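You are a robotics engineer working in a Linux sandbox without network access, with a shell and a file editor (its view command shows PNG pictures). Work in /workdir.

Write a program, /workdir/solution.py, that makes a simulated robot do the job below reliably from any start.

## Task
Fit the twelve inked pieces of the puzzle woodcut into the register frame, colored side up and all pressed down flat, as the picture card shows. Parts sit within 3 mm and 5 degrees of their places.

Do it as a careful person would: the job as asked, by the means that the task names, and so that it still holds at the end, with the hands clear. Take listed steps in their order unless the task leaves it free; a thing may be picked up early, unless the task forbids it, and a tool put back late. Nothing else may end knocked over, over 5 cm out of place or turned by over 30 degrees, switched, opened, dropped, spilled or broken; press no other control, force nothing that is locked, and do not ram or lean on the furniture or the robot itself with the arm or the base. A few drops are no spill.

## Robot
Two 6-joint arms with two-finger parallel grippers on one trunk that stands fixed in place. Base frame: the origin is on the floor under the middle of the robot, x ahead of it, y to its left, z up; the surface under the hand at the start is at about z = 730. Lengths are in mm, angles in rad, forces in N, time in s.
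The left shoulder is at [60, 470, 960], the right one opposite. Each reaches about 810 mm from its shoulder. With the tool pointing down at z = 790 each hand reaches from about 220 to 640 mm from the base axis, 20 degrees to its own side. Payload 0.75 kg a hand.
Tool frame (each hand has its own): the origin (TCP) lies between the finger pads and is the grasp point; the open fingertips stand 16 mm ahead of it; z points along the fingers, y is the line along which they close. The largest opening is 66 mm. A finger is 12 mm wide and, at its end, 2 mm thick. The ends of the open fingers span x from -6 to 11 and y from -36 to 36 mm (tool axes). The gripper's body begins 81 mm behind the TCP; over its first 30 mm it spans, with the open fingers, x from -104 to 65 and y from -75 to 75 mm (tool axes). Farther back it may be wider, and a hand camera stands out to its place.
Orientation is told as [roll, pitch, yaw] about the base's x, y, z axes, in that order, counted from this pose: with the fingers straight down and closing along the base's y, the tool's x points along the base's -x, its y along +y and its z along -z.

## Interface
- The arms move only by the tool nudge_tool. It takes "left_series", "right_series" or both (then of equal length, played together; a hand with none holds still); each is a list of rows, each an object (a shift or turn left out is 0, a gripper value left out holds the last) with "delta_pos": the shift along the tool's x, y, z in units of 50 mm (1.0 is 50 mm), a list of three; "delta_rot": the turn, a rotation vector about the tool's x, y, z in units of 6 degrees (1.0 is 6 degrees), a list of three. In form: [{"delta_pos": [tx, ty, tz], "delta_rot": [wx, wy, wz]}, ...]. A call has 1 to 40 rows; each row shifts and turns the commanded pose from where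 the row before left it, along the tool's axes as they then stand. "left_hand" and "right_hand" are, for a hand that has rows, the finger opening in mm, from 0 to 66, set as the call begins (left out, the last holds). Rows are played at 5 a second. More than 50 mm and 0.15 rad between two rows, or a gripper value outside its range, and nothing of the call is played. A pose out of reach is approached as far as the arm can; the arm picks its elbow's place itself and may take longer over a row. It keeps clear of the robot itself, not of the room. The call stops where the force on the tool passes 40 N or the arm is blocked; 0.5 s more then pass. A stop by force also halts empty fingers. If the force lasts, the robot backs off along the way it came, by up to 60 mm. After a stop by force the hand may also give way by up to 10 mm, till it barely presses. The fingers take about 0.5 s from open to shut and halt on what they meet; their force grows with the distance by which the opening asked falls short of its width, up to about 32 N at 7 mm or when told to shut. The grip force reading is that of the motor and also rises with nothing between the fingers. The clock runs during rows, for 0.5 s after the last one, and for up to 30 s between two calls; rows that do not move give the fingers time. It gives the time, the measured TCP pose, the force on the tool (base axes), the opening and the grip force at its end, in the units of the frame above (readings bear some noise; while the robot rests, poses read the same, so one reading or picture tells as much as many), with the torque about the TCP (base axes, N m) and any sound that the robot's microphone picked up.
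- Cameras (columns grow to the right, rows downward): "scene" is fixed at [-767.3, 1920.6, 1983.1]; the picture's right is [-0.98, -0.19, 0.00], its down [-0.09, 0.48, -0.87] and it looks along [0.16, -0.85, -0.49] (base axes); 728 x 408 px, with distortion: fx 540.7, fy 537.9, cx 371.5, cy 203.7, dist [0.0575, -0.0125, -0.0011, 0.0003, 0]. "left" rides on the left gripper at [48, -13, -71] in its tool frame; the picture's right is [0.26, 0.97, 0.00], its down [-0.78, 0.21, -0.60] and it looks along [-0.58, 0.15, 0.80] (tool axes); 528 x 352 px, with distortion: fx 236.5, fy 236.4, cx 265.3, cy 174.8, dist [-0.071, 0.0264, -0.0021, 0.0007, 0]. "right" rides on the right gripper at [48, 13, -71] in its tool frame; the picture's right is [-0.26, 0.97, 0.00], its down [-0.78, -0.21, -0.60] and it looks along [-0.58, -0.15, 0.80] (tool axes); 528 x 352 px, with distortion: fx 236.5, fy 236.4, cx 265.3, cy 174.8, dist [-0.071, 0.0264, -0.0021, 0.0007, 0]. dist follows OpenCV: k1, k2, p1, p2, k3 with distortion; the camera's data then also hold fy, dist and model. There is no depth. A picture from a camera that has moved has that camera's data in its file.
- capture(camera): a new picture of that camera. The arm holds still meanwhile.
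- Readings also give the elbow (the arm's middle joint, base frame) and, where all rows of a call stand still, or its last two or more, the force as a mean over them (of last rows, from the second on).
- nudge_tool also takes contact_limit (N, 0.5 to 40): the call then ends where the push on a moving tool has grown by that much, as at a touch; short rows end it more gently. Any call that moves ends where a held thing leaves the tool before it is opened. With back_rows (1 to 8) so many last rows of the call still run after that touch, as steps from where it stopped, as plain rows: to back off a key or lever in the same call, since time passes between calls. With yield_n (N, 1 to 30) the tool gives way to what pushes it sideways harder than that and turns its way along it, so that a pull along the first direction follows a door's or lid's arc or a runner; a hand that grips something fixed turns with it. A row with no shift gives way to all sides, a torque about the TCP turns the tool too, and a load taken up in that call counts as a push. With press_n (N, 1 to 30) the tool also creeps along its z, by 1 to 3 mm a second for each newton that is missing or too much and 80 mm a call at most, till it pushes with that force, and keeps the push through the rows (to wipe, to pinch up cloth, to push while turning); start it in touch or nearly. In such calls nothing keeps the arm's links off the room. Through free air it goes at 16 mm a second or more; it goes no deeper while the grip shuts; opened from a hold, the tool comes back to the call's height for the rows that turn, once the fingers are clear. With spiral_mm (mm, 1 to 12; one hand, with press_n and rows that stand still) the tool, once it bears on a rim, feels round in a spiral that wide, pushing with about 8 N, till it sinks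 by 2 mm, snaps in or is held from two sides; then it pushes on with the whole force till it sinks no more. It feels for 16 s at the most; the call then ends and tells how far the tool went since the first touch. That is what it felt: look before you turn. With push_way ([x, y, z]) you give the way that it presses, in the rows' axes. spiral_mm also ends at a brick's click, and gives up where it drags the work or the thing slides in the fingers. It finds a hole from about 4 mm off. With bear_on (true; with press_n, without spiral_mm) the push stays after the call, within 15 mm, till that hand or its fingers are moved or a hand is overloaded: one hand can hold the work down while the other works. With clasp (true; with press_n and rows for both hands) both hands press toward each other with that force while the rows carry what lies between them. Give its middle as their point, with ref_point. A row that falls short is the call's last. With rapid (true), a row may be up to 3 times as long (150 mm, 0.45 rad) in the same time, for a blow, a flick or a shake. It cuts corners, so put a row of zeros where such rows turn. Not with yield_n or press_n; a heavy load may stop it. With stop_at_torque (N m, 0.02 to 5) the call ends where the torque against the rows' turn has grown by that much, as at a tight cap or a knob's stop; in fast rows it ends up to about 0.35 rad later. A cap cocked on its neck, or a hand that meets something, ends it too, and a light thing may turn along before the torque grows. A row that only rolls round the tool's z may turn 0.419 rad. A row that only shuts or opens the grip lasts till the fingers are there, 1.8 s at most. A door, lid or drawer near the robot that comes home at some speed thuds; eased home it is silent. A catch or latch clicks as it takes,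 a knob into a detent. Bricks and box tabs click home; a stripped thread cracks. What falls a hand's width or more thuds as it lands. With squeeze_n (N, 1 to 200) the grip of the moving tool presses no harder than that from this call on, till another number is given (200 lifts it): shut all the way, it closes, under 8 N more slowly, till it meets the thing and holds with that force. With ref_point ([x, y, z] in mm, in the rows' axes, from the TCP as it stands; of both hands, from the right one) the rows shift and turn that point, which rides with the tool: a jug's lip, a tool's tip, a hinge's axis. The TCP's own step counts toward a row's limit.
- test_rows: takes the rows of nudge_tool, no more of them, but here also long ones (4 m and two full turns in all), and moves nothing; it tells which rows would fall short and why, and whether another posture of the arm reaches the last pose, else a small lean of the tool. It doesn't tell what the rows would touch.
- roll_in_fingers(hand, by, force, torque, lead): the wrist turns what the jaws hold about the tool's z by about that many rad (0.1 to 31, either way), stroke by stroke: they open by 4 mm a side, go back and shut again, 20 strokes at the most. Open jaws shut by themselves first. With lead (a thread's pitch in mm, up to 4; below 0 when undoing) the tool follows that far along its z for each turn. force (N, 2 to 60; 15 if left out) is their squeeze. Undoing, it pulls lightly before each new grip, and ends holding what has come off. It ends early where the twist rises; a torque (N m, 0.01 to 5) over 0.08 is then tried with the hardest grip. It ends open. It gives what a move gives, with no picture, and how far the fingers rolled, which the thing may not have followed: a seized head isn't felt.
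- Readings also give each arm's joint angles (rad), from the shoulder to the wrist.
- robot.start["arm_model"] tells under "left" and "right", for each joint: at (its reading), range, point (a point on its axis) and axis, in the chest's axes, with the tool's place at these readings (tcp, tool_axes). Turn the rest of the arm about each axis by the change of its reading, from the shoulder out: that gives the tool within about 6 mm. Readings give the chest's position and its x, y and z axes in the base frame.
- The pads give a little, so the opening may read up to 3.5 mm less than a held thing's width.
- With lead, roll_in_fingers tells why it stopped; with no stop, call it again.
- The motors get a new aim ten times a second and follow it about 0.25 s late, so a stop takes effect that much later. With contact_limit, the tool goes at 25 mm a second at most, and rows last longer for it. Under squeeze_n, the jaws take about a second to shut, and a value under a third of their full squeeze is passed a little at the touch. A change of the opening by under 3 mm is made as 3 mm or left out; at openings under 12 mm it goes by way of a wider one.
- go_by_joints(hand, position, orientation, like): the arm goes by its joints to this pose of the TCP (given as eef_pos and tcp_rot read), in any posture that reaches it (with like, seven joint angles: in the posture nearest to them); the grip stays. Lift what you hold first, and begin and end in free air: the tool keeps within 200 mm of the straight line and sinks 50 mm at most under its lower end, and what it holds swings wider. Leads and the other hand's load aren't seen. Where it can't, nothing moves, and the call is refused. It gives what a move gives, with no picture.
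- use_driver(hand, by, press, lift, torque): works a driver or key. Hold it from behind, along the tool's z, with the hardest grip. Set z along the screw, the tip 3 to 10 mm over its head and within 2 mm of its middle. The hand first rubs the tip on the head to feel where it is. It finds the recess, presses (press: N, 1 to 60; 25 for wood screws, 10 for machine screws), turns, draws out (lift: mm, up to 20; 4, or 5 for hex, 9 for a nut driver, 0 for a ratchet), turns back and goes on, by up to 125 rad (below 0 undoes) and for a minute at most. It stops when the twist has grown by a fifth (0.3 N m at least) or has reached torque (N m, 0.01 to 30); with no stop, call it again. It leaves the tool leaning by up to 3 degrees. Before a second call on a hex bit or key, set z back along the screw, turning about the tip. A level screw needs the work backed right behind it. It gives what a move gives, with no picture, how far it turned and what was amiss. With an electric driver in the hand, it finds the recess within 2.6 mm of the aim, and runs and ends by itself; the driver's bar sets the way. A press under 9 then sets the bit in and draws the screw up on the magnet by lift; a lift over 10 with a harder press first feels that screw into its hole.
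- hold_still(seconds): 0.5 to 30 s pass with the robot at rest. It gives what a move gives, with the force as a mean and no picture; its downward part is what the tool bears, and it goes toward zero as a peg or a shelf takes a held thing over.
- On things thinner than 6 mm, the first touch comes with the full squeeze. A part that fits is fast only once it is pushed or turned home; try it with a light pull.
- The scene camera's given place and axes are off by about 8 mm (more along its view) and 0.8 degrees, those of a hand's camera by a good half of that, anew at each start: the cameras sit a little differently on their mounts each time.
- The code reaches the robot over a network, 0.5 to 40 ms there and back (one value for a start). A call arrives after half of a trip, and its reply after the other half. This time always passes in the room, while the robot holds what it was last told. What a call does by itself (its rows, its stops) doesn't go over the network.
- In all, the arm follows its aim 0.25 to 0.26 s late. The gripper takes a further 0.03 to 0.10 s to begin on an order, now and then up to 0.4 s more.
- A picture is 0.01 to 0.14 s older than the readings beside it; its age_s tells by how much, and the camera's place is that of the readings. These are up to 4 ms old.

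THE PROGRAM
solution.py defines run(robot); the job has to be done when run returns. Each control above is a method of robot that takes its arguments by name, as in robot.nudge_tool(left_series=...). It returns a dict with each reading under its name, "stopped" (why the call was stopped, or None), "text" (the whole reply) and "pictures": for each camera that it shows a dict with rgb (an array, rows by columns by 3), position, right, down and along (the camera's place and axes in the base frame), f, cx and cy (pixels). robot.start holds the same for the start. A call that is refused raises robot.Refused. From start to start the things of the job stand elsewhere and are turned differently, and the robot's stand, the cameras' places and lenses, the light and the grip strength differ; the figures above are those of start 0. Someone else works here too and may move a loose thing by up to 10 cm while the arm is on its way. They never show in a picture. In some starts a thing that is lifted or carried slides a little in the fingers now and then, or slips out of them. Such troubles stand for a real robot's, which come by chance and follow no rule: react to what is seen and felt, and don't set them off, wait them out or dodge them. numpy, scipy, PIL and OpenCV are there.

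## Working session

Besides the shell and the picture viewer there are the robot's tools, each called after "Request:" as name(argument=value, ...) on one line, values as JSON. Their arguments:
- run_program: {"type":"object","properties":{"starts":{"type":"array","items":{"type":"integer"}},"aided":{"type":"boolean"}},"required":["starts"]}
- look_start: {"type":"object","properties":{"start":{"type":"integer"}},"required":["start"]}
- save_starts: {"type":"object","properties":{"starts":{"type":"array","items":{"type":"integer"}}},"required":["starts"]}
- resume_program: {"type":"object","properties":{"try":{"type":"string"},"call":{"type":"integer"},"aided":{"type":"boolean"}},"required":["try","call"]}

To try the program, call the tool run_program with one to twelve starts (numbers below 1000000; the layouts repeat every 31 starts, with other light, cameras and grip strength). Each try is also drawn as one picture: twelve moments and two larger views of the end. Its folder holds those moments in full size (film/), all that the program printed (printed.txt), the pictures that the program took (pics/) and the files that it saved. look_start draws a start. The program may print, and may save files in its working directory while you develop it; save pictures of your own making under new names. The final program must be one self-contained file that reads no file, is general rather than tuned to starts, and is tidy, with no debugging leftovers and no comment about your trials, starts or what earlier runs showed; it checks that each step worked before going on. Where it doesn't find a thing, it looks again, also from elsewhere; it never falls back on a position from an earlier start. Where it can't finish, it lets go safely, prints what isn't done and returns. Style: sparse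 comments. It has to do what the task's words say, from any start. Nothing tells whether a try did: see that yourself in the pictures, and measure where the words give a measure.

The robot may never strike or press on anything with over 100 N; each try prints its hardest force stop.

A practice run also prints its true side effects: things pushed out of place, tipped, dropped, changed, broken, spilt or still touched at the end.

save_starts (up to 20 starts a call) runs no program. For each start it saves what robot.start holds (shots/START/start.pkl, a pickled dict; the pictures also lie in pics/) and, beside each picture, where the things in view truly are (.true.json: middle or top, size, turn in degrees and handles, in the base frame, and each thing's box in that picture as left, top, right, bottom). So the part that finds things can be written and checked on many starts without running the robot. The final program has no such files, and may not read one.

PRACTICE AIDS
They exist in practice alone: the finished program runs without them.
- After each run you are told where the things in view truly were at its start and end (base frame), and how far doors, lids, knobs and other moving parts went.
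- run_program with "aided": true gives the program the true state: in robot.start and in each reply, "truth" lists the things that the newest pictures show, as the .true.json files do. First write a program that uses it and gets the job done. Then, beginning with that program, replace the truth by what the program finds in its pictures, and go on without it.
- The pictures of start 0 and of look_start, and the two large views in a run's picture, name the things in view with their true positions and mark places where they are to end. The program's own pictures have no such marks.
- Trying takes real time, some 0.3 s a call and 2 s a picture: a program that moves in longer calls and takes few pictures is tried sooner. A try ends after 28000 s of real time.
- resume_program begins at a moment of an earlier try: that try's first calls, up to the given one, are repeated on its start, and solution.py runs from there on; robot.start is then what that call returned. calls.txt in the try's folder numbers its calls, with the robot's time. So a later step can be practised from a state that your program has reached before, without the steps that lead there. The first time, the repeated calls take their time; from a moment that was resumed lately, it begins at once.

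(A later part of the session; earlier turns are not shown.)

```bash
cd /workdir; cat src/h_job.py
```

```text
# ---------------------------------------------------------------- the job

CARRY, CRUISE = 40.0, 55.0
PRESS = 5.0
TRIES = 12
LEVELS = TABLE + np.array([0, FLOOR, THICK, FLOOR + THICK])


def view(hand, x, y, lean, z=1040):
    rotation = turn(2, -0.26 * SIDE[hand]) @ turn(1, -lean * DEG) @ DOWN
    return shift(x, y, z) @ rotation @ shift(-48, 13 * SIDE[hand], 71)


SWEEP = [(270, -14), (300, 2), (340, 16), (390, 28)]
SURVEY = {h: [view(h, x, a, lean) for x, lean in SWEEP] + [view(h, x, b, lean) for x, lean in SWEEP[::-1]]
          for h, a, b in (('left', 170, 430), ('right', -360, -100))}
CLOSER = {h: [view(h, x, y, lean, 950) for i, y in enumerate(ys)
              for x, lean in [(250, -16), (310, -10), (380, -4), (440, 6)][::(-1) ** i]]
          for h, ys in (('left', (60, 280, 500)), ('right', (-460, -280, -100)))}
PARK = {h: shift(300, 430 * SIDE[h], 960) @ DOWN for h in HANDS}


class Job(Planner):
    def __init__(self, robot):
        super().__init__(Eyes())
        self.robot = robot
        self.arms = {h: Arm(robot, h, self.model) for h in HANDS}
        self.arm = self.arms['right']
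        self.unsure, self.tight, self.tries, self.nudges = set(), set(), Counter(), Counter()
        self.shunned = {n: np.zeros((2, len(self.grasps[n].cost))) for n in PIECES}

    # -- getting about

    def use(self, hand):
        """The arm to work with; the other one is parked first."""
        if self.arm.hand != hand:
            self.go(PARK[self.arm.hand])
            self.arm = self.arms[hand]
        return self.arm

    def go(self, tool, opening=0.0):
        arm, room = self.arm, Room(self.eyes)
        for name in self.model.holder:
            return arm.travel(tool, room, apply(inverse(arm.tool()) @ self.model.where(name), FOOT[name]), CARRY, 0)
        arm.travel(tool, room, finger_points(max(arm.width, opening)), CRUISE, opening)

    # -- looking

    def look(self):
        shot = self.arm.shoot()
        self.eyes.read(shot)
        for name in list(shot.seen):
            if name in self.unsure or (name != 'frame' and self.inside(name) and self.rail_gap(name) < -1.5):
                self.accept(shot, name)
        return shot

    def accept(self, shot, name):
        """Takes a sighting as good. A piece that seems to lie level does so, unless it would then cut into a rail."""
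        model, where = self.model, self.model.where(name)
        self.unsure.discard(name)
        level = LEVELS[np.abs(LEVELS - where[2, 3]).argmin()]
        if name not in model.holder and abs(where[2, 3] - level) < 2.5 and tilt_of(where) < 3.5 * DEG:
            model.rest(name, level)
        if self.inside(name) and self.rail_gap(name) < -1.5:
            if not self.eyes.refit(shot, name, spread(2, 3, 14, 2)) or self.inside(name):
                self.disturb([name], spread(1, 0, 0, 1))

    def disturb(self, names, cov):
        for name in names:
            self.model.loosen(name, cov)
            self.unsure.add(name)

    def survey(self):
        for hand in ('right', 'left'):
            self.arms[hand].reset(backward(hand, SURVEY[hand][0]))
        shots = []
        for hand, arm in self.arms.items():
            mounts = 0
            for i, tool in enumerate(SURVEY[hand]):
                goal = backward(hand, tool)
                arm.opening = 0.0 if i else 66.0
                arm.play(np.linspace(arm.q, goal, 3 + int(np.abs(goal - arm.q).max() / 0.1))[1:])
                if i in (0, 7) or (i in (1, 6) and not mounts):
                    if arm.width < 60:
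                        arm.grip(66)
                    mounts += self.eyes.learn_mount(arm.shoot())
                if arm.width > 3:
                    arm.grip(0)
                shots.append(arm.shoot())
        self.eyes.survey(shots)

    def inspect(self, point, distance):
        """Looks at a point from so far beyond the fingertips, if an arm can."""
        cost, hand, stance = self.stance([point], self.arm.hand, shift(0.27 * distance - 21, 0, -distance))
        if np.isfinite(cost):
            self.use(hand)
            self.go(shift(*point) @ stance)
            return self.look()

    def spot(self, shot, name, last):
        """Finds a piece in a picture, near the pose it last had."""
        eyes = self.eyes
        if name in self.model.base:
            self.model.forget(name)
        found = (eyes.discover([shot], name, last[:2, 3], 160, LEVELS, least=0.85)
                 or eyes.refit(shot, name, spread(3, 4, 10, 5), [last])
                 or eyes.find_tipped(shot, name, last[:2, 3], 120)
                 or eyes.discover([shot], name, last[:2, 3], 160, LEVELS))
        if found:
            self.accept(shot, name)
        return found

    def locate(self, name):
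        """Looks for a piece where it was last and around there, then on the frame, then all over the table."""
        if name in self.model.base:
            last = self.model.where(name)
            views = [(last, 90, 0), (last, 190, 0), (last, 130, 70), (last, 130, -70)]
            for where, distance, aside in views + [(self.model.where('frame'), 150, y) for y in (40, -40)]:
                shot = self.inspect(apply(where, MIDDLE[name]) + (0, aside, 0), distance)
                if shot and (name in shot.seen or self.spot(shot, name, where)) and name not in self.unsure:
                    return
        for hand in sorted(HANDS, key=lambda h: h != self.arm.hand):
            for tool in CLOSER[hand]:
                if name in self.model.base:
                    return self.unsure.discard(name)
                self.use(hand)
                self.go(tool)
                shot = self.look()
                for missing in [n for n in PIECES if n not in self.model.base]:
                    self.eyes.discover([shot], missing, heights=LEVELS)
        if name not in self.model.base:
            self.tries[name] += TRIES // 3
            raise Trouble('it is not to be seen')

    def confirm(self, names):
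        """Sees to it that these pieces have been seen since they were last touched."""
        for name in names:
            if name in self.unsure and name in self.model.base:
                self.locate(name)

    # -- handling

    def tool_for(self, name, where):
        return where @ inverse(self.model.where(name)) @ self.arm.tool()

    def at_home(self, name, offset):
        return self.tool_for(name, self.home(name) @ offset)

    def check_hold(self, name):
        if self.arm.width < 8:
            raise Trouble('it has slipped out')
        self.model.loosen(name, spread(0.3, 0.3, 0.7, 0.5))
        shot = self.look()
        if name not in shot.seen and not self.eyes.refit(shot, name, spread(3, 2.5, 7, 6)):
            raise Trouble('it is not seen in the hand')

    def check_place(self, name):
        """Looks at the piece under the hand. Gives whether it lies as it was thought to."""
        model, eyes = self.model, self.eyes
        last = model.where(name)
        model.loosen(name, spread(1, 0, 0, 1))
        shot = self.look()
        if name not in shot.seen:
            if not self.spot(shot, name, last):
                model.put(name, last, spread(3, 0.5, 0.5, 3))
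                self.unsure.add(name)
                return False
        elif tilt_of(last) < 2 * DEG:
            turned = eyes.search(shot, name, last[:2, 3], 10, yaw_of(last) + np.arange(36, 330, 9) * DEG, (last[2, 3],), 0.5)
            if turned and turned[0] > eyes.quality(shot, name, shot.seen[name], shot.free) + 0.03:
                eyes.adopt(shot, name, *turned[1:])
        change = inverse(last) @ model.where(name)
        return np.linalg.norm(change[:3, 3]) < 10 and np.linalg.norm(twist(change)[3:]) < 10 * DEG

    def pick(self, name, g):
        """Gives False if the piece has to be planned for anew."""
        arm, model, grasps = self.arm, self.model, self.grasps[name]
        self.go(shift(z=HOVER + 12) @ model.where(name) @ grasps.tool[g], grasps.opening[g])
        if not self.check_place(name):
            return False
        tool = model.where(name) @ grasps.tool[g]
        self.disturb([name], spread(0.3, 0, 0, 0.3))
        for leeway in (2.2, 2.8, 3.4):
            arm.slide(shift(z=14) @ tool)
            down = arm.push(tool, DOWNWARD, 1.5, 3)
            if down and np.all(np.abs(arm.error(tool) @ tool[:3, :3]) < (leeway, leeway + 1, leeway)):
                break
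        else:
            raise Trouble('the fingers do not get down')
        arm.grip(0)
        if not -6 < arm.width - grasps.width[g] < 4:
            raise Trouble('the grip is wrong')
        model.hand_over(name, arm.hand)
        model.loosen(name, spread(1.2, 0.5, 1.5, 3))
        arm.rise(max(TABLE + CARRY - model.where(name)[2, 3], 20))
        self.check_hold(name)
        return True

    def release(self, name, z):
        arm, model = self.arm, self.model
        arm.relax()
        model.hand_over(name, None)
        where = model.where(name)
        model.base[name] = flat(*where[:2, 3], yaw_of(where), z)
        self.disturb([name], spread(1, 1.5, 2.5, 1.5))
        arm.grip(min(arm.width + 10, 66))
        arm.rise(HOVER + 6)
        self.look()

    def set_down(self, name, where):
        self.go(self.tool_for(name, shift(z=CARRY) @ where))
        self.check_hold(name)
        self.arm.slide(self.tool_for(name, shift(z=10) @ where))
        self.arm.slide(self.tool_for(name, where), False)
        self.release(name, TABLE)

    def put_aside(self, name):
        """Sets the held piece on the nearest free spot, level or else as it hangs."""
        arm, model, room = self.arm, self.model, Room(self.eyes)
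        where, stages = model.where(name), self.stages(name, room)
        hanging = turn(2, -yaw_of(where)) @ pose(where[:3, :3])
        hanging = shift(z=-apply(hanging, FOOT[name])[:, 2].min()) @ hanging
        goals = np.r_[stages, stages @ hanging]
        cost = 3 * reach_cost(model, room, arm.hand, goals @ inverse(where) @ arm.tool(), arm.width)
        cost += np.linalg.norm(goals[:, :3] - where[:3], axis=1) @ (0.5, 0.5, -4, 0.01)
        if not np.isfinite(cost).any():
            raise Trouble('there is no room for it')
        tool = self.tool_for(name, goals[cost.argmin()])
        self.go(shift(z=CARRY) @ tool)
        arm.slide(shift(z=10) @ tool)
        arm.slide(tool, False)
        self.release(name, TABLE)

    def neighbours(self, name):
        return [n for n in BORDERS[name] if self.inside(n)]

    def foot_height(self, name):
        return apply(self.offset(name), FOOT[name])[:, 2].max()

    def enter(self, name, way, slope, move):
        """Dips the held piece between its neighbours; tilted, it is pushed into its corner and then laid over."""
        arm, start = self.arm, dipped(name, way, slope, DIP, move)
        arm.slide(self.at_home(name, shift(z=12) @ start))
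        self.check_hold(name)
        down = arm.push(self.at_home(name, start), DOWNWARD, 1.5, 2.5)
        if down and slope:
            corner = self.at_home(name, dipped(name, way, slope, DIP + 1.5, 1.3 * way))
            arm.push(corner, self.home(name)[:3, :2] @ way, 2.2, 3)
            aside = np.array([-way[1], way[0]])
            for rub in (2 * way, -1.5 * way, 0.5 * way + 2 * aside, 0.5 * way - 2 * aside):
                tool = self.at_home(name, dipped(name, way, 3.5, DIP + 3.5, rub))
                arm.slide(tool, False)
                if arm.error(tool)[2] < 1.3:
                    break
        self.disturb(self.neighbours(name), spread(0.6, 0, 0, 0.6))
        self.check_hold(name)
        if self.foot_height(name) < THICK - 1.5:
            return True
        if down and slope:
            arm.slide(self.at_home(name, dipped(name, way, slope / 2, DIP + 1, 0)), False)
        arm.rise(CARRY - FLOOR - self.offset(name)[2, 3])
        return False

    def seat(self, name):
        """Lowers the piece past the rails as far as the fingers allow, and packs it outward."""
        arm, outward, tool = self.arm, self.outward(name), self.at_home(name, np.eye(4))
        fingers = apply(tool, np.concatenate([finger_points(arm.width + w) for w in (0, 6, 11)]))
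        lowest = max(2.0, 0.6 - Room(self.eyes, margin=4).above(fingers).min())
        hangs = lowest > LIP - 4
        for margin in (1.8, 2.8, 3.8, 4.8):
            place = off_rail(name, 1.4 * outward if hangs else self.offset(name)[:2, 3], margin)
            if self.rail_gap(name) < 0.8:
                arm.slide(self.at_home(name, shift(*place, max(lowest, LIP + 2))), False)
            arm.push(self.at_home(name, shift(*place, max(lowest, LIP - 4))), DOWNWARD, 1.8, 2)
            self.check_hold(name)
            if self.foot_height(name) < LIP - 1.5 or (hangs and self.rail_gap(name) > 0.3):
                break
        else:
            raise Trouble('it does not get past the rail')
        if not hangs:
            way = self.home(name)[:3, :2] @ outward / max(np.linalg.norm(outward), 0.1)
            arm.push(self.at_home(name, shift(*2.6 * outward, lowest)), way, 2.6 * np.linalg.norm(outward) + 0.3)
        self.disturb(self.neighbours(name), spread(0.6, 0, 0, 0.6))

    def insert(self, name):
        self.go(self.at_home(name, shift(z=CARRY - FLOOR)))
        tried = []
        while len(tried) < 7:
            self.check_hold(name)
            tried.append(self.entry(name, self.arm.hand, tried))
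            if self.enter(name, *tried[-1]):
                self.seat(name)
                return self.release(name, TABLE + FLOOR)
        self.tight.add(name)
        raise Trouble('it does not go in')

    def drag(self, name, move):
        """Presses on a piece with the shut fingertips and takes it along by that much."""
        model, length = self.model, np.linalg.norm(move)
        way = move / max(length, 1e-6)
        spots = MIDDLE[name] - np.outer(np.arange(8), way @ model.where(name)[:3, :3] * (1, 1, 0))
        spot = spots[max(np.sum(distance(OUTLINE[name], spots) < -7) - 1, 0)]
        point = apply(model.where(name), spot)
        cost, hand, stance = self.stance([point, point + move], self.arm.hand)
        if not np.isfinite(cost):
            raise Trouble('it is out of reach')
        arm = self.use(hand)
        self.go(shift(*point) @ shift(z=HOVER) @ stance)
        self.look()
        tool = shift(*apply(model.where(name), spot)) @ stance
        sink = min(max(self.offset(name)[2, 3], 0), 8) if self.near_home(name, 15, 25) else 0
        self.disturb(self.neighbours(name), spread(0.4, 0, 0, 0.4))
        self.disturb([name], spread(1 + length / 8, 0.3 + sink, 0.3 + 2 * sink, 1 + length / 6))
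        arm.slide(shift(z=8) @ tool)
        arm.slide(shift(z=-PRESS) @ tool, False)
        if length:
            touch = shift(*arm.error(tool) * (1, 1, 0)) @ tool
            arm.push(shift(*move) @ shift(z=1 - PRESS - sink) @ touch, way, 1.0, 7, 6)
            model.base[name] = shift(*np.clip(arm.error(touch) @ way, 0, length) * way) @ model.base[name]
        arm.relax()
        arm.rise(HOVER)

    def drag_home(self, name, beyond):
        move = apply(self.home(name), lifted(beyond, THICK)) - apply(self.model.where(name), np.array([0, 0, THICK]))
        self.drag(name, move * (1, 1, 0))

    def make_room(self, name):
        """Packs the neighbours if they leave too tight a gap."""
        self.confirm(self.neighbours(name))
        near = self.neighbours(name)
        while near and self.room_for(name) < (0.8 if name in self.tight else -1.0):
            other = min(near, key=lambda n: self.offset(n)[:2, 3] @ self.outward(n) / (np.abs(self.outward(n)).sum() + 0.1))
            self.drag_home(other, 1.2 * self.outward(other))
            self.confirm([other] + near)
            near = [n for n in near if n != other and self.inside(n)]
        self.tight.discard(name)

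    def handle(self, name):
        if name in self.unsure or name not in self.model.base:
            self.locate(name)
        if self.inside(name):
            return
        if self.near_home(name, 12, 15) and self.nudges[name] < 2:
            self.nudges[name] += 1
            return self.drag_home(name, np.zeros(2))
        if not self.on_frame(name):
            self.make_room(name)
        if self.next_piece() != name:
            return
        plan = self.plan(name, self.shunned[name])
        if plan is None:
            self.nudges[name] = 0
            return self.drag(name, self.way_out(name, self.arm.hand))
        hand, g, stage = plan
        self.use(hand)
        try:
            if self.pick(name, g):
                self.nudges[name] = 0
                self.insert(name) if stage is None else self.set_down(name, stage)
        except Trouble:
            kind = g - g % len(LEANS)
            self.shunned[name][HANDS.index(hand), kind:kind + len(LEANS)] += 2
            raise

    def recover(self):
        """Leaves the hand empty, wherever a step broke off."""
        arm, model = self.arm, self.model
        for name in list(model.holder):
            if arm.width < 8:
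                where = model.where(name)
                model.put(name, flat(*where[:2, 3], yaw_of(where), TABLE), spread(15, 0.1, 0.1, 15))
                self.unsure.add(name)
        if not model.holder and arm.width > 3 and arm.opening == 0:
            arm.grip(min(arm.width + 12, 66))
        if arm.lost:
            arm.regain()
        for name in list(model.holder):
            self.put_aside(name)

    def attempt(self, step, *arguments):
        try:
            return step(*arguments)
        except (Trouble, self.robot.Refused):
            pass
        for _ in range(3):
            try:
                return self.recover()
            except (Trouble, self.robot.Refused):
                pass

    def next_piece(self):
        """Pieces that are lost or lie about on the frame come first."""
        left = [n for n in ORDER if not self.inside(n) and self.tries[n] < TRIES]
        return min(left, key=lambda n: (not self.on_frame(n), n in self.model.base), default=None)

    def press(self, name):
        if self.near_home(name, 2.2, 90):
            self.drag(name, np.zeros(3))
        else:
            self.drag_home(name, np.zeros(2))

    def work(self):
        self.survey()
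        pressed = set()
        for _ in range(5):
            while name := self.next_piece():
                pressed.discard(name)
                self.attempt(self.handle, name)
                self.tries[name] += 1
            todo = [n for n in ORDER if self.inside(n) and not (n in pressed and self.near_home(n, 2.4, 4))]
            if not todo:
                break
            for name in todo:
                self.attempt(self.press, name)
                pressed.add(name)
            self.attempt(self.confirm, ORDER)
        self.go(PARK[self.arm.hand])


def run(robot):
    Job(robot).work()
```

```bash
cd /workdir; cat src/c_model.py src/d_eyes.py
```

```text
# ---------------------------------------------------------------- what is known

BODIES = ['frame'] + PIECES
ARM_SPREAD = np.r_[np.array([1, 0.5, 0.5, 2.5, 1.8, 2.8]) * DEG, [3] * 3, [0.3 * DEG] * 3, [4] * 3, [0.4 * DEG] * 3]
WOBBLE = spread(0.35, 0.35, 0.1, 0.1)


class Model:
    """Kalman filter over the arms' errors and the poses of frame and pieces.

    An arm has joint offsets, a shoulder offset, a camera mount error and a small
    wobble that changes with posture. A body's origin is the middle of its foot.
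    """

    def __init__(self):
        self.arm = {h: 24 * i for i, h in enumerate(HANDS)}
        self.slot = {n: slice(48 + 6 * i, 54 + 6 * i) for i, n in enumerate(BODIES)}
        self.x = np.zeros(48 + 6 * len(BODIES))
        self.cov = np.zeros((len(self.x),) * 2)
        for i in self.arm.values():
            self.cov[i:i + 18, i:i + 18] = np.diag(ARM_SPREAD ** 2)
            self.cov[i + 18:i + 24, i + 18:i + 24] = WOBBLE
        self.q, self.mount, self.base, self.holder = {}, {}, {}, {}

    def follow(self, hand, q):
        if hand in self.q:
            moved = np.abs(q - self.q[hand]).max()
            keep = np.exp(-moved / 0.5) * (0.85 if moved > 0 else 1)
            w = slice(self.arm[hand] + 18, self.arm[hand] + 24)
            self.x[w] *= keep
            self.cov[w] *= keep
            self.cov[:, w] *= keep
            self.cov[w, w] += (1 - keep ** 2) * WOBBLE
        self.q[hand] = q

    def _errors(self, hand):
        x = self.x[self.arm[hand]:self.arm[hand] + 24]
        shoulder = pose(position=SHOULDER[hand])
        return x[:6], shoulder @ motion(x[6:12]) @ inverse(shoulder), motion(x[12:18]), motion(x[18:])

    def tool(self, hand, q=None):
        offsets, shoulder, _, wobble = self._errors(hand)
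        return shoulder @ forward(hand, (self.q[hand] if q is None else q) + offsets) @ wobble

    def joints_for(self, hand, tool):
        offsets, shoulder, _, wobble = self._errors(hand)
        return backward(hand, inverse(shoulder) @ tool @ inverse(wobble)) - offsets

    def lens(self, hand):
        return self.mount[hand] @ self._errors(hand)[2]

    def camera(self, hand):
        return self.tool(hand) @ self.lens(hand)

    def where(self, name):
        local = self.base[name] @ motion(self.x[self.slot[name]])
        return self.tool(self.holder[name]) @ local if name in self.holder else local

    def _tool_rate(self, hand):
        """World twist of the tool per unit of each state."""
        i = self.arm[hand]
        rate = np.zeros((6, len(self.x)))
        rate[:, i:i + 6] = forward(hand, self.q[hand] + self.x[i:i + 6], True)[1]
        rate[:, i + 6:i + 12] = adjoint(pose(position=SHOULDER[hand]))
        rate[:, i + 18:i + 24] = adjoint(self.tool(hand))
        return rate

    def sight(self, hand, name):
        """A body's (or the tool's) pose in the camera, and its own-axes rate per state."""
        i, camera = self.arm[hand], self.camera(hand)
        body = self.tool(hand) if name == 'tool' else self.where(name)
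        rate = np.zeros((6, len(self.x)))
        rate[:, i + 12:i + 18] = -adjoint(camera)
        if name != 'tool' and self.holder.get(name) != hand:
            rate -= self._tool_rate(hand)
        rate = adjoint(inverse(body)) @ rate
        if name != 'tool':
            rate[:, self.slot[name]] = np.eye(6)
        return inverse(camera) @ body, rate

    def doubt(self, hand, world):
        """Covariance of the camera's pose, in the axes of a pose in the world."""
        i = self.arm[hand]
        rate = self._tool_rate(hand)
        rate[:, i + 12:i + 18] = adjoint(self.camera(hand))
        rate = adjoint(inverse(world)) @ rate
        return rate @ self.cov @ rate.T

    def reopen(self):
        """Widens the belief again, so that the same pictures can be read from a better guess."""
        for i in self.arm.values():
            self.cov[i:i + 12, i:i + 12] += np.diag(ARM_SPREAD[:12] ** 2) / 25
        for name in self.base:
            self.loosen(name, spread(2, 0, 0, 1))

    def put(self, name, where, cov, held=False):
        """Sets a body's pose anew: in the world or, if it stays held, on the tool."""
        s = self.slot[name]
        if not held:
            self.holder.pop(name, None)
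        self.base[name] = where
        self.x[s] = self.cov[s] = self.cov[:, s] = 0
        self.cov[s, s] = cov

    def forget(self, name):
        self.put(name, None, 0)
        del self.base[name]

    def loosen(self, name, cov):
        self.cov[self.slot[name], self.slot[name]] += cov

    def rest(self, name, z):
        """Takes it as known that the piece lies level, with its foot at that height."""
        where, rows = self.where(name), self.slot[name].start + np.array([2, 3, 4])
        off = twist(inverse(where) @ flat(*where[:2, 3], yaw_of(where), z))[2:5]
        gain = self.cov[:, rows] @ np.linalg.inv(self.cov[np.ix_(rows, rows)] + spread(0, 0.1, 0.1, 0)[2:5, 2:5])
        self.x += gain @ off
        self.cov -= gain @ self.cov[rows]

    def hand_over(self, name, hand):
        """From now on the piece moves with that hand (None: with the table)."""
        s, world = self.slot[name], self.where(name)
        carrier = hand or self.holder[name]
        change = np.eye(len(self.x))
        change[s] += (-1 if hand else 1) * adjoint(inverse(world)) @ self._tool_rate(carrier)
        self.cov = change @ self.cov @ change.T
        self.x[s] = 0
        self.base[name] = inverse(self.tool(hand)) @ world if hand else world
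        if hand:
            self.holder[name] = hand
        else:
            del self.holder[name]

    def learn(self, shot, edges, fitted):
        """Iterated update from the edges of bodies, which were fitted at these poses in the camera."""
        start = self.x.copy()
        for again in (False, True, True):
            weight, pull = np.zeros_like(self.cov), np.zeros_like(self.x)
            for name in edges:
                seen, rate = self.sight(shot.hand, name)
                h, g = edges[name].equations(shot, seen, anchor=None if again else fitted[name])
                weight += rate.T @ h @ rate
                pull += rate.T @ g
            cov = np.linalg.solve(np.eye(len(start)) + self.cov @ weight, self.cov)
            self.x = start + cov @ (pull + weight @ (self.x - start))
        self.cov = (cov + cov.T) / 2


# ---------------------------------------------------------------- reading pictures

ALL_YAWS = np.arange(-180, 180, 9) * DEG
LEVEL = spread(15, 0.05, 0.03, 15)
# Share of an outline that is plain ink: carved lines and weak contrast break it.
PLAIN = {'grey': 0.84, 'blue': 0.85, 'red': 0.85, 'green': 0.92, 'teal': 0.95, 'brown': 0.95}
DISTINCT = ('frame', 'black', 'orange', 'pink', 'purple', 'yellow', 'green', 'brown')

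# The card's face in its own axes (x right, y up the slope), and the scale and middle of its drawing.
CARD_SLOPE = turn(0, 60.5 * DEG)
CARD_FACE = rectangle(210, 152) + (0, 152)
CARD_SCALE, CARD_MIDDLE = 1.74, np.array([0, 141])


class Eyes:
    """Keeps the model in step with what the pictures show."""

    def __init__(self):
        self.model = Model()
        self.table = {h: np.zeros((0, 3), np.float32) for h in HANDS}
        self.grey = {}
        self.card = None

    def prepare(self, shot):
        model, hand = self.model, shot.hand
        model.follow(hand, shot.q)
        shot.fingers = finger_mask(shot, model.lens(hand), shot.opening)
        shot.free = beside(shot.fingers)
        if len(self.table[hand]) < 3000:
            self.table[hand] = np.r_[self.table[hand], table_grey(shot, model.camera(hand))]
            self.grey[hand] = np.median(self.table[hand], 0) if len(self.table[hand]) else np.full(3, 175.0)

    def learn_mount(self, shot):
        """Places the camera on the tool by the outline of the open fingers."""
        model = self.model
        model.follow(shot.hand, shot.q)
        seen, edges = finger_edges(shot, model.lens(shot.hand))
        if edges.support(shot, seen) < 0.55:
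            return False
        model.learn(shot, {'tool': edges}, {'tool': seen})
        return True

    def clear_view(self, shot, name):
        """Where nothing that stands higher can hide the body."""
        model, mask = self.model, np.zeros_like(shot.fingers)
        level = model.where(name)[2, 3] if name in model.base else TABLE + FLOOR + THICK
        for other in PIECES:
            if other == name or other not in model.base or name in model.holder:
                continue
            if model.holder.get(other, shot.hand) == shot.hand and (
                    name == 'frame' or model.where(other)[2, 3] > level + 1.5 or other in model.holder):
                mask |= piece_mask(shot, model.sight(shot.hand, other)[0], other)
        return shot.free * beside(mask, 1)

    def quality(self, shot, name, fitted, free):
        if fitted is None:
            return 0
        colours, grey = shot.colours(fitted[0], FACE[name], free)[1], self.grey[shot.hand]
        if len(colours) < 8:
            return 0
        if name in ('grey', 'black'):
            inked = np.ptp(np.median(colours, 0) / grey) < 0.2
        else:
            shadows = (1, 1.4, 2) if np.linalg.norm(fitted[0][:3, 3]) < 1.5 * NEAR else (1,)
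            inked = np.any([ink_match(colours * k, grey, name) for k in shadows], 0).mean() > 0.3
        return fitted[1].support(shot, fitted[0]) / PLAIN.get(name, 1) if inked or name in self.model.holder else 0

    def share_in_view(self, shot, name, free):
        seen = self.model.sight(shot.hand, name)[0]
        camera = inverse(seen)[:3, 3]
        if np.linalg.norm(camera) > 480 or camera[2] - THICK < 0.3 * np.linalg.norm(camera):
            return 0
        points = np.concatenate([np.linspace(a, b, int(np.linalg.norm(b - a) / 4) + 1) for a, b in LINES[name]])
        return (shot.sample(free, shot.project(apply(seen, points))) > 0.99).mean()

    def search(self, shot, name, centre, radius, yaws=ALL_YAWS, heights=(TABLE,), least=0.7):
        """Looks for a level body by its colour. Gives (quality, foot height, pose in the camera, edges)."""
        model, hand = self.model, shot.hand
        camera, free = model.camera(hand), self.clear_view(shot, name)
        signs = evidence(shot, self.grey[hand], name) * free
        if self.card is not None:
            face = apply(inverse(camera) @ self.card @ CARD_SLOPE, lifted(rim(CARD_FACE, 20), 0))
            face = shot.project(face[face[:, 2] > 40])
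            if len(face) > 2:
                cv2.fillConvexPoly(signs, cv2.convexHull(np.int32(face)), -1.0)
        best = None
        for z in heights:
            for world in candidates(shot, camera, name, signs, z, np.array(centre), radius, yaws):
                cov = LEVEL + model.doubt(hand, world)
                fitted = fit(shot, name, inverse(camera) @ world, cov, free, reaches=(5, 4, 3, 2))
                quality = self.quality(shot, name, fitted, free)
                if quality > 0.7 and fitted[1].visible >= least * fitted[1].total and (not best or quality > best[0]):
                    best = (quality, z) + fitted
        return best

    def track(self, shot, name, free):
        """Finds a known body near where it is expected. Gives (pose in the camera, edges) or None."""
        model = self.model
        expected, rate = model.sight(shot.hand, name)
        cov = rate @ model.cov @ rate.T
        size = 100 if name == 'frame' else 30
        doubt = np.sqrt(np.trace(cov[:3, :3]) + size ** 2 * np.trace(cov[3:, 3:]))
        blur = doubt * shot.focal[0] / np.linalg.norm(expected[:3, 3])
        fitted = None
        if blur > 3.5 and name not in model.holder and tilt_of(model.where(name)) < 3 * DEG:
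            world = model.where(name)
            yaws = yaw_of(world) + np.arange(-8, 9, 4) * DEG
            found = self.search(shot, name, world[:2, 3], 3 * doubt, yaws, (world[2, 3],), 0.45)
            fitted = found and found[2:]
        if not fitted and (blur < 5 or name != 'frame'):
            reaches = (3, 2, 2) if blur < 2 else (7, 5, 3, 2)
            fitted = fit(shot, name, expected, 2 * cov + spread(0.3, 0.2, 0.1, 0.3), free, reaches=reaches)
        if self.quality(shot, name, fitted, free) < (0.55 if blur < 2 else 0.68):
            return None
        h, g = fitted[1].equations(shot, fitted[0])
        step = twist(inverse(expected) @ fitted[0]) + np.linalg.solve(h + np.diag([1e-3] * 3 + [1] * 3), g)
        surprise = step @ np.linalg.solve(np.eye(6) + h @ (cov + spread(0.15, 0.15, 0.05, 0.1)), h @ step)
        return fitted if surprise < 30 else None

    def refit(self, shot, name, cov, around=None, tries=40):
        """Tries many poses around the expected one (or these), for a piece that has slid or tipped."""
        model, free, best = self.model, self.clear_view(shot, name), (0.72, None)
        camera, top = model.camera(shot.hand), shift(z=THICK)
        steps = np.random.default_rng(0).normal(size=(tries, 6)) * np.sqrt(np.diag(cov))
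        for step, world in product(np.r_[np.zeros((1, 6)), steps], around or [model.where(name)]):
            expected = inverse(camera) @ world
            fitted = fit(shot, name, expected @ top @ motion(step) @ inverse(top), cov, free, expected, (9, 6, 4, 3, 2))
            quality = self.quality(shot, name, fitted, free)
            if quality > best[0] and fitted[1].visible > (0.3 if name in model.holder else 0.5) * fitted[1].total:
                best = quality, fitted
            if best[0] > 0.92:
                break
        if best[1] is None:
            return False
        seen, edges = best[1]
        model.put(name, (model.lens(shot.hand) if name in model.holder else camera) @ seen, cov, name in model.holder)
        model.learn(shot, {name: edges}, {name: seen})
        shot.seen[name] = best[1]
        return True

    def find_tipped(self, shot, name, centre, radius):
        """Looks for a piece that may lie on other things, level or not."""
        signs = evidence(shot, self.grey[shot.hand], name) * shot.free
        around = candidates(shot, self.model.camera(shot.hand), name, signs, TABLE + 14, centre, radius, ALL_YAWS, 0.35)
        return bool(around) and self.refit(shot, name, spread(4, 9, 13, 8), around)

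    def read(self, shot):
        """Updates the model from a picture. Notes in the shot what was seen and what was missed."""
        model = self.model
        self.prepare(shot)
        shot.seen, shot.missed = {}, {}
        for name in list(model.base):
            if model.holder.get(name, shot.hand) != shot.hand or self.share_in_view(shot, name, shot.free) < 0.1:
                continue
            free = self.clear_view(shot, name)
            share = self.share_in_view(shot, name, free)
            if share > (0.1 if name == 'frame' else 0.3):
                fitted = self.track(shot, name, free)
                if fitted:
                    shot.seen[name] = fitted
                else:
                    shot.missed[name] = share
        model.learn(shot, {n: f[1] for n, f in shot.seen.items()}, {n: f[0] for n, f in shot.seen.items()})

    def discover(self, shots, name, centre=(470, 60), radius=620, heights=(TABLE,), farthest=520, least=0.7):
        """Searches pictures for a body and takes the pose on which they agree best."""
        model, found = self.model, []
        yaws = (-90 + np.arange(-40, 41, 4)) * DEG if name == 'frame' else ALL_YAWS
        for shot in shots:
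            model.follow(shot.hand, shot.q)
            hit = self.search(shot, name, centre, radius, yaws, heights, 0.45 if name == 'frame' else 0.7)
            if hit and hit[0] > least and np.linalg.norm(hit[2][:3, 3]) < farthest:
                worth = (hit[0] - 0.65) / np.sum(hit[2][:3, 3] ** 2)
                found.append((worth, model.camera(shot.hand) @ hit[2], shot) + hit[1:])
        if not found:
            return False

        def backing(one):
            return one[0] + sum(o[0] for o in found if np.linalg.norm(o[1][:2, 3] - one[1][:2, 3]) < 20
                                and abs(wrap(yaw_of(o[1]) - yaw_of(one[1]))) < 0.25)

        _, _, shot, *hit = max(found, key=backing)
        self.adopt(shot, name, *hit)
        return True

    def adopt(self, shot, name, z, seen, edges):
        """Takes a level body into the model as a search has found it."""
        model = self.model
        model.follow(shot.hand, shot.q)
        world = model.camera(shot.hand) @ seen
        model.put(name, flat(*world[:2, 3], yaw_of(world), z), spread(60, 0.05 if z == TABLE else 0.4, 0.03, 60))
        model.learn(shot, {name: edges}, {name: seen})
        shot.seen[name] = seen, edges
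        shot.missed.pop(name, None)

    def find_card(self, shots):
        """Places the picture card by the colours of its drawing."""
        model, views = self.model, []
        names = ('teal', 'blue', 'yellow', 'green', 'pink', 'purple', 'orange', 'brown')
        for shot in shots:
            model.follow(shot.hand, shot.q)
            views.append((shot, inverse(model.camera(shot.hand)),
                          [evidence(shot, self.grey[shot.hand], n) * shot.free for n in names]))
        spots = []
        for n in names:
            drawn = (HOME[n] + FACE[n][::len(FACE[n]) // 9, :2]) * CARD_SCALE + CARD_MIDDLE
            spots.append(apply(CARD_SLOPE, lifted(drawn, 0)))
        frame = model.where('frame')
        best = np.r_[frame[:2, 3] + (250, 0), -90 * DEG]
        for spans, steps in (((130, 240, 28), (13, 20, 7)), ((12, 16, 6), (4, 4, 2))):
            ranges = [np.arange(-a, a + 0.1, b) for a, b in zip(spans, steps)]
            trials = best + np.stack(np.meshgrid(*ranges), -1).reshape(-1, 3) * (1, 1, DEG)
            poses = np.array([flat(*t, TABLE) for t in trials])
            score = np.zeros(len(trials))
            for i, points in enumerate(spots):
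                world = points @ poses[:, :3, :3].transpose(0, 2, 1) + poses[:, None, :3, 3]
                for shot, back, signs in views:
                    score += np.maximum(shot.sample(signs[i], shot.project(apply(back, world))), -0.2).sum(1)
            best = trials[score.argmax()]
        self.card = flat(*best, TABLE) if score.max() > 25 else None

    def survey(self, shots):
        """Calibrates on the most distinct things, then looks for all that is still unknown."""
        model = self.model
        for shot in shots:
            self.prepare(shot)
        if self.card is None:
            for shot in shots:
                self.read(shot)
                for name in DISTINCT:
                    if name not in model.base:
                        self.discover([shot], name, farthest=430)
            model.reopen()
        for shot in shots:
            self.read(shot)
        if 'frame' not in model.base:
            self.discover(shots, 'frame')
        if self.card is None and 'frame' in model.base:
            self.find_card(shots)
        for name in PIECES:
            if name in model.base and sum(1 if name in s.seen else -int(s.missed.get(name, 0) > 0.9) for s in shots) < 0:
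                model.forget(name)
            if name not in model.base:
                self.discover(shots, name)
```

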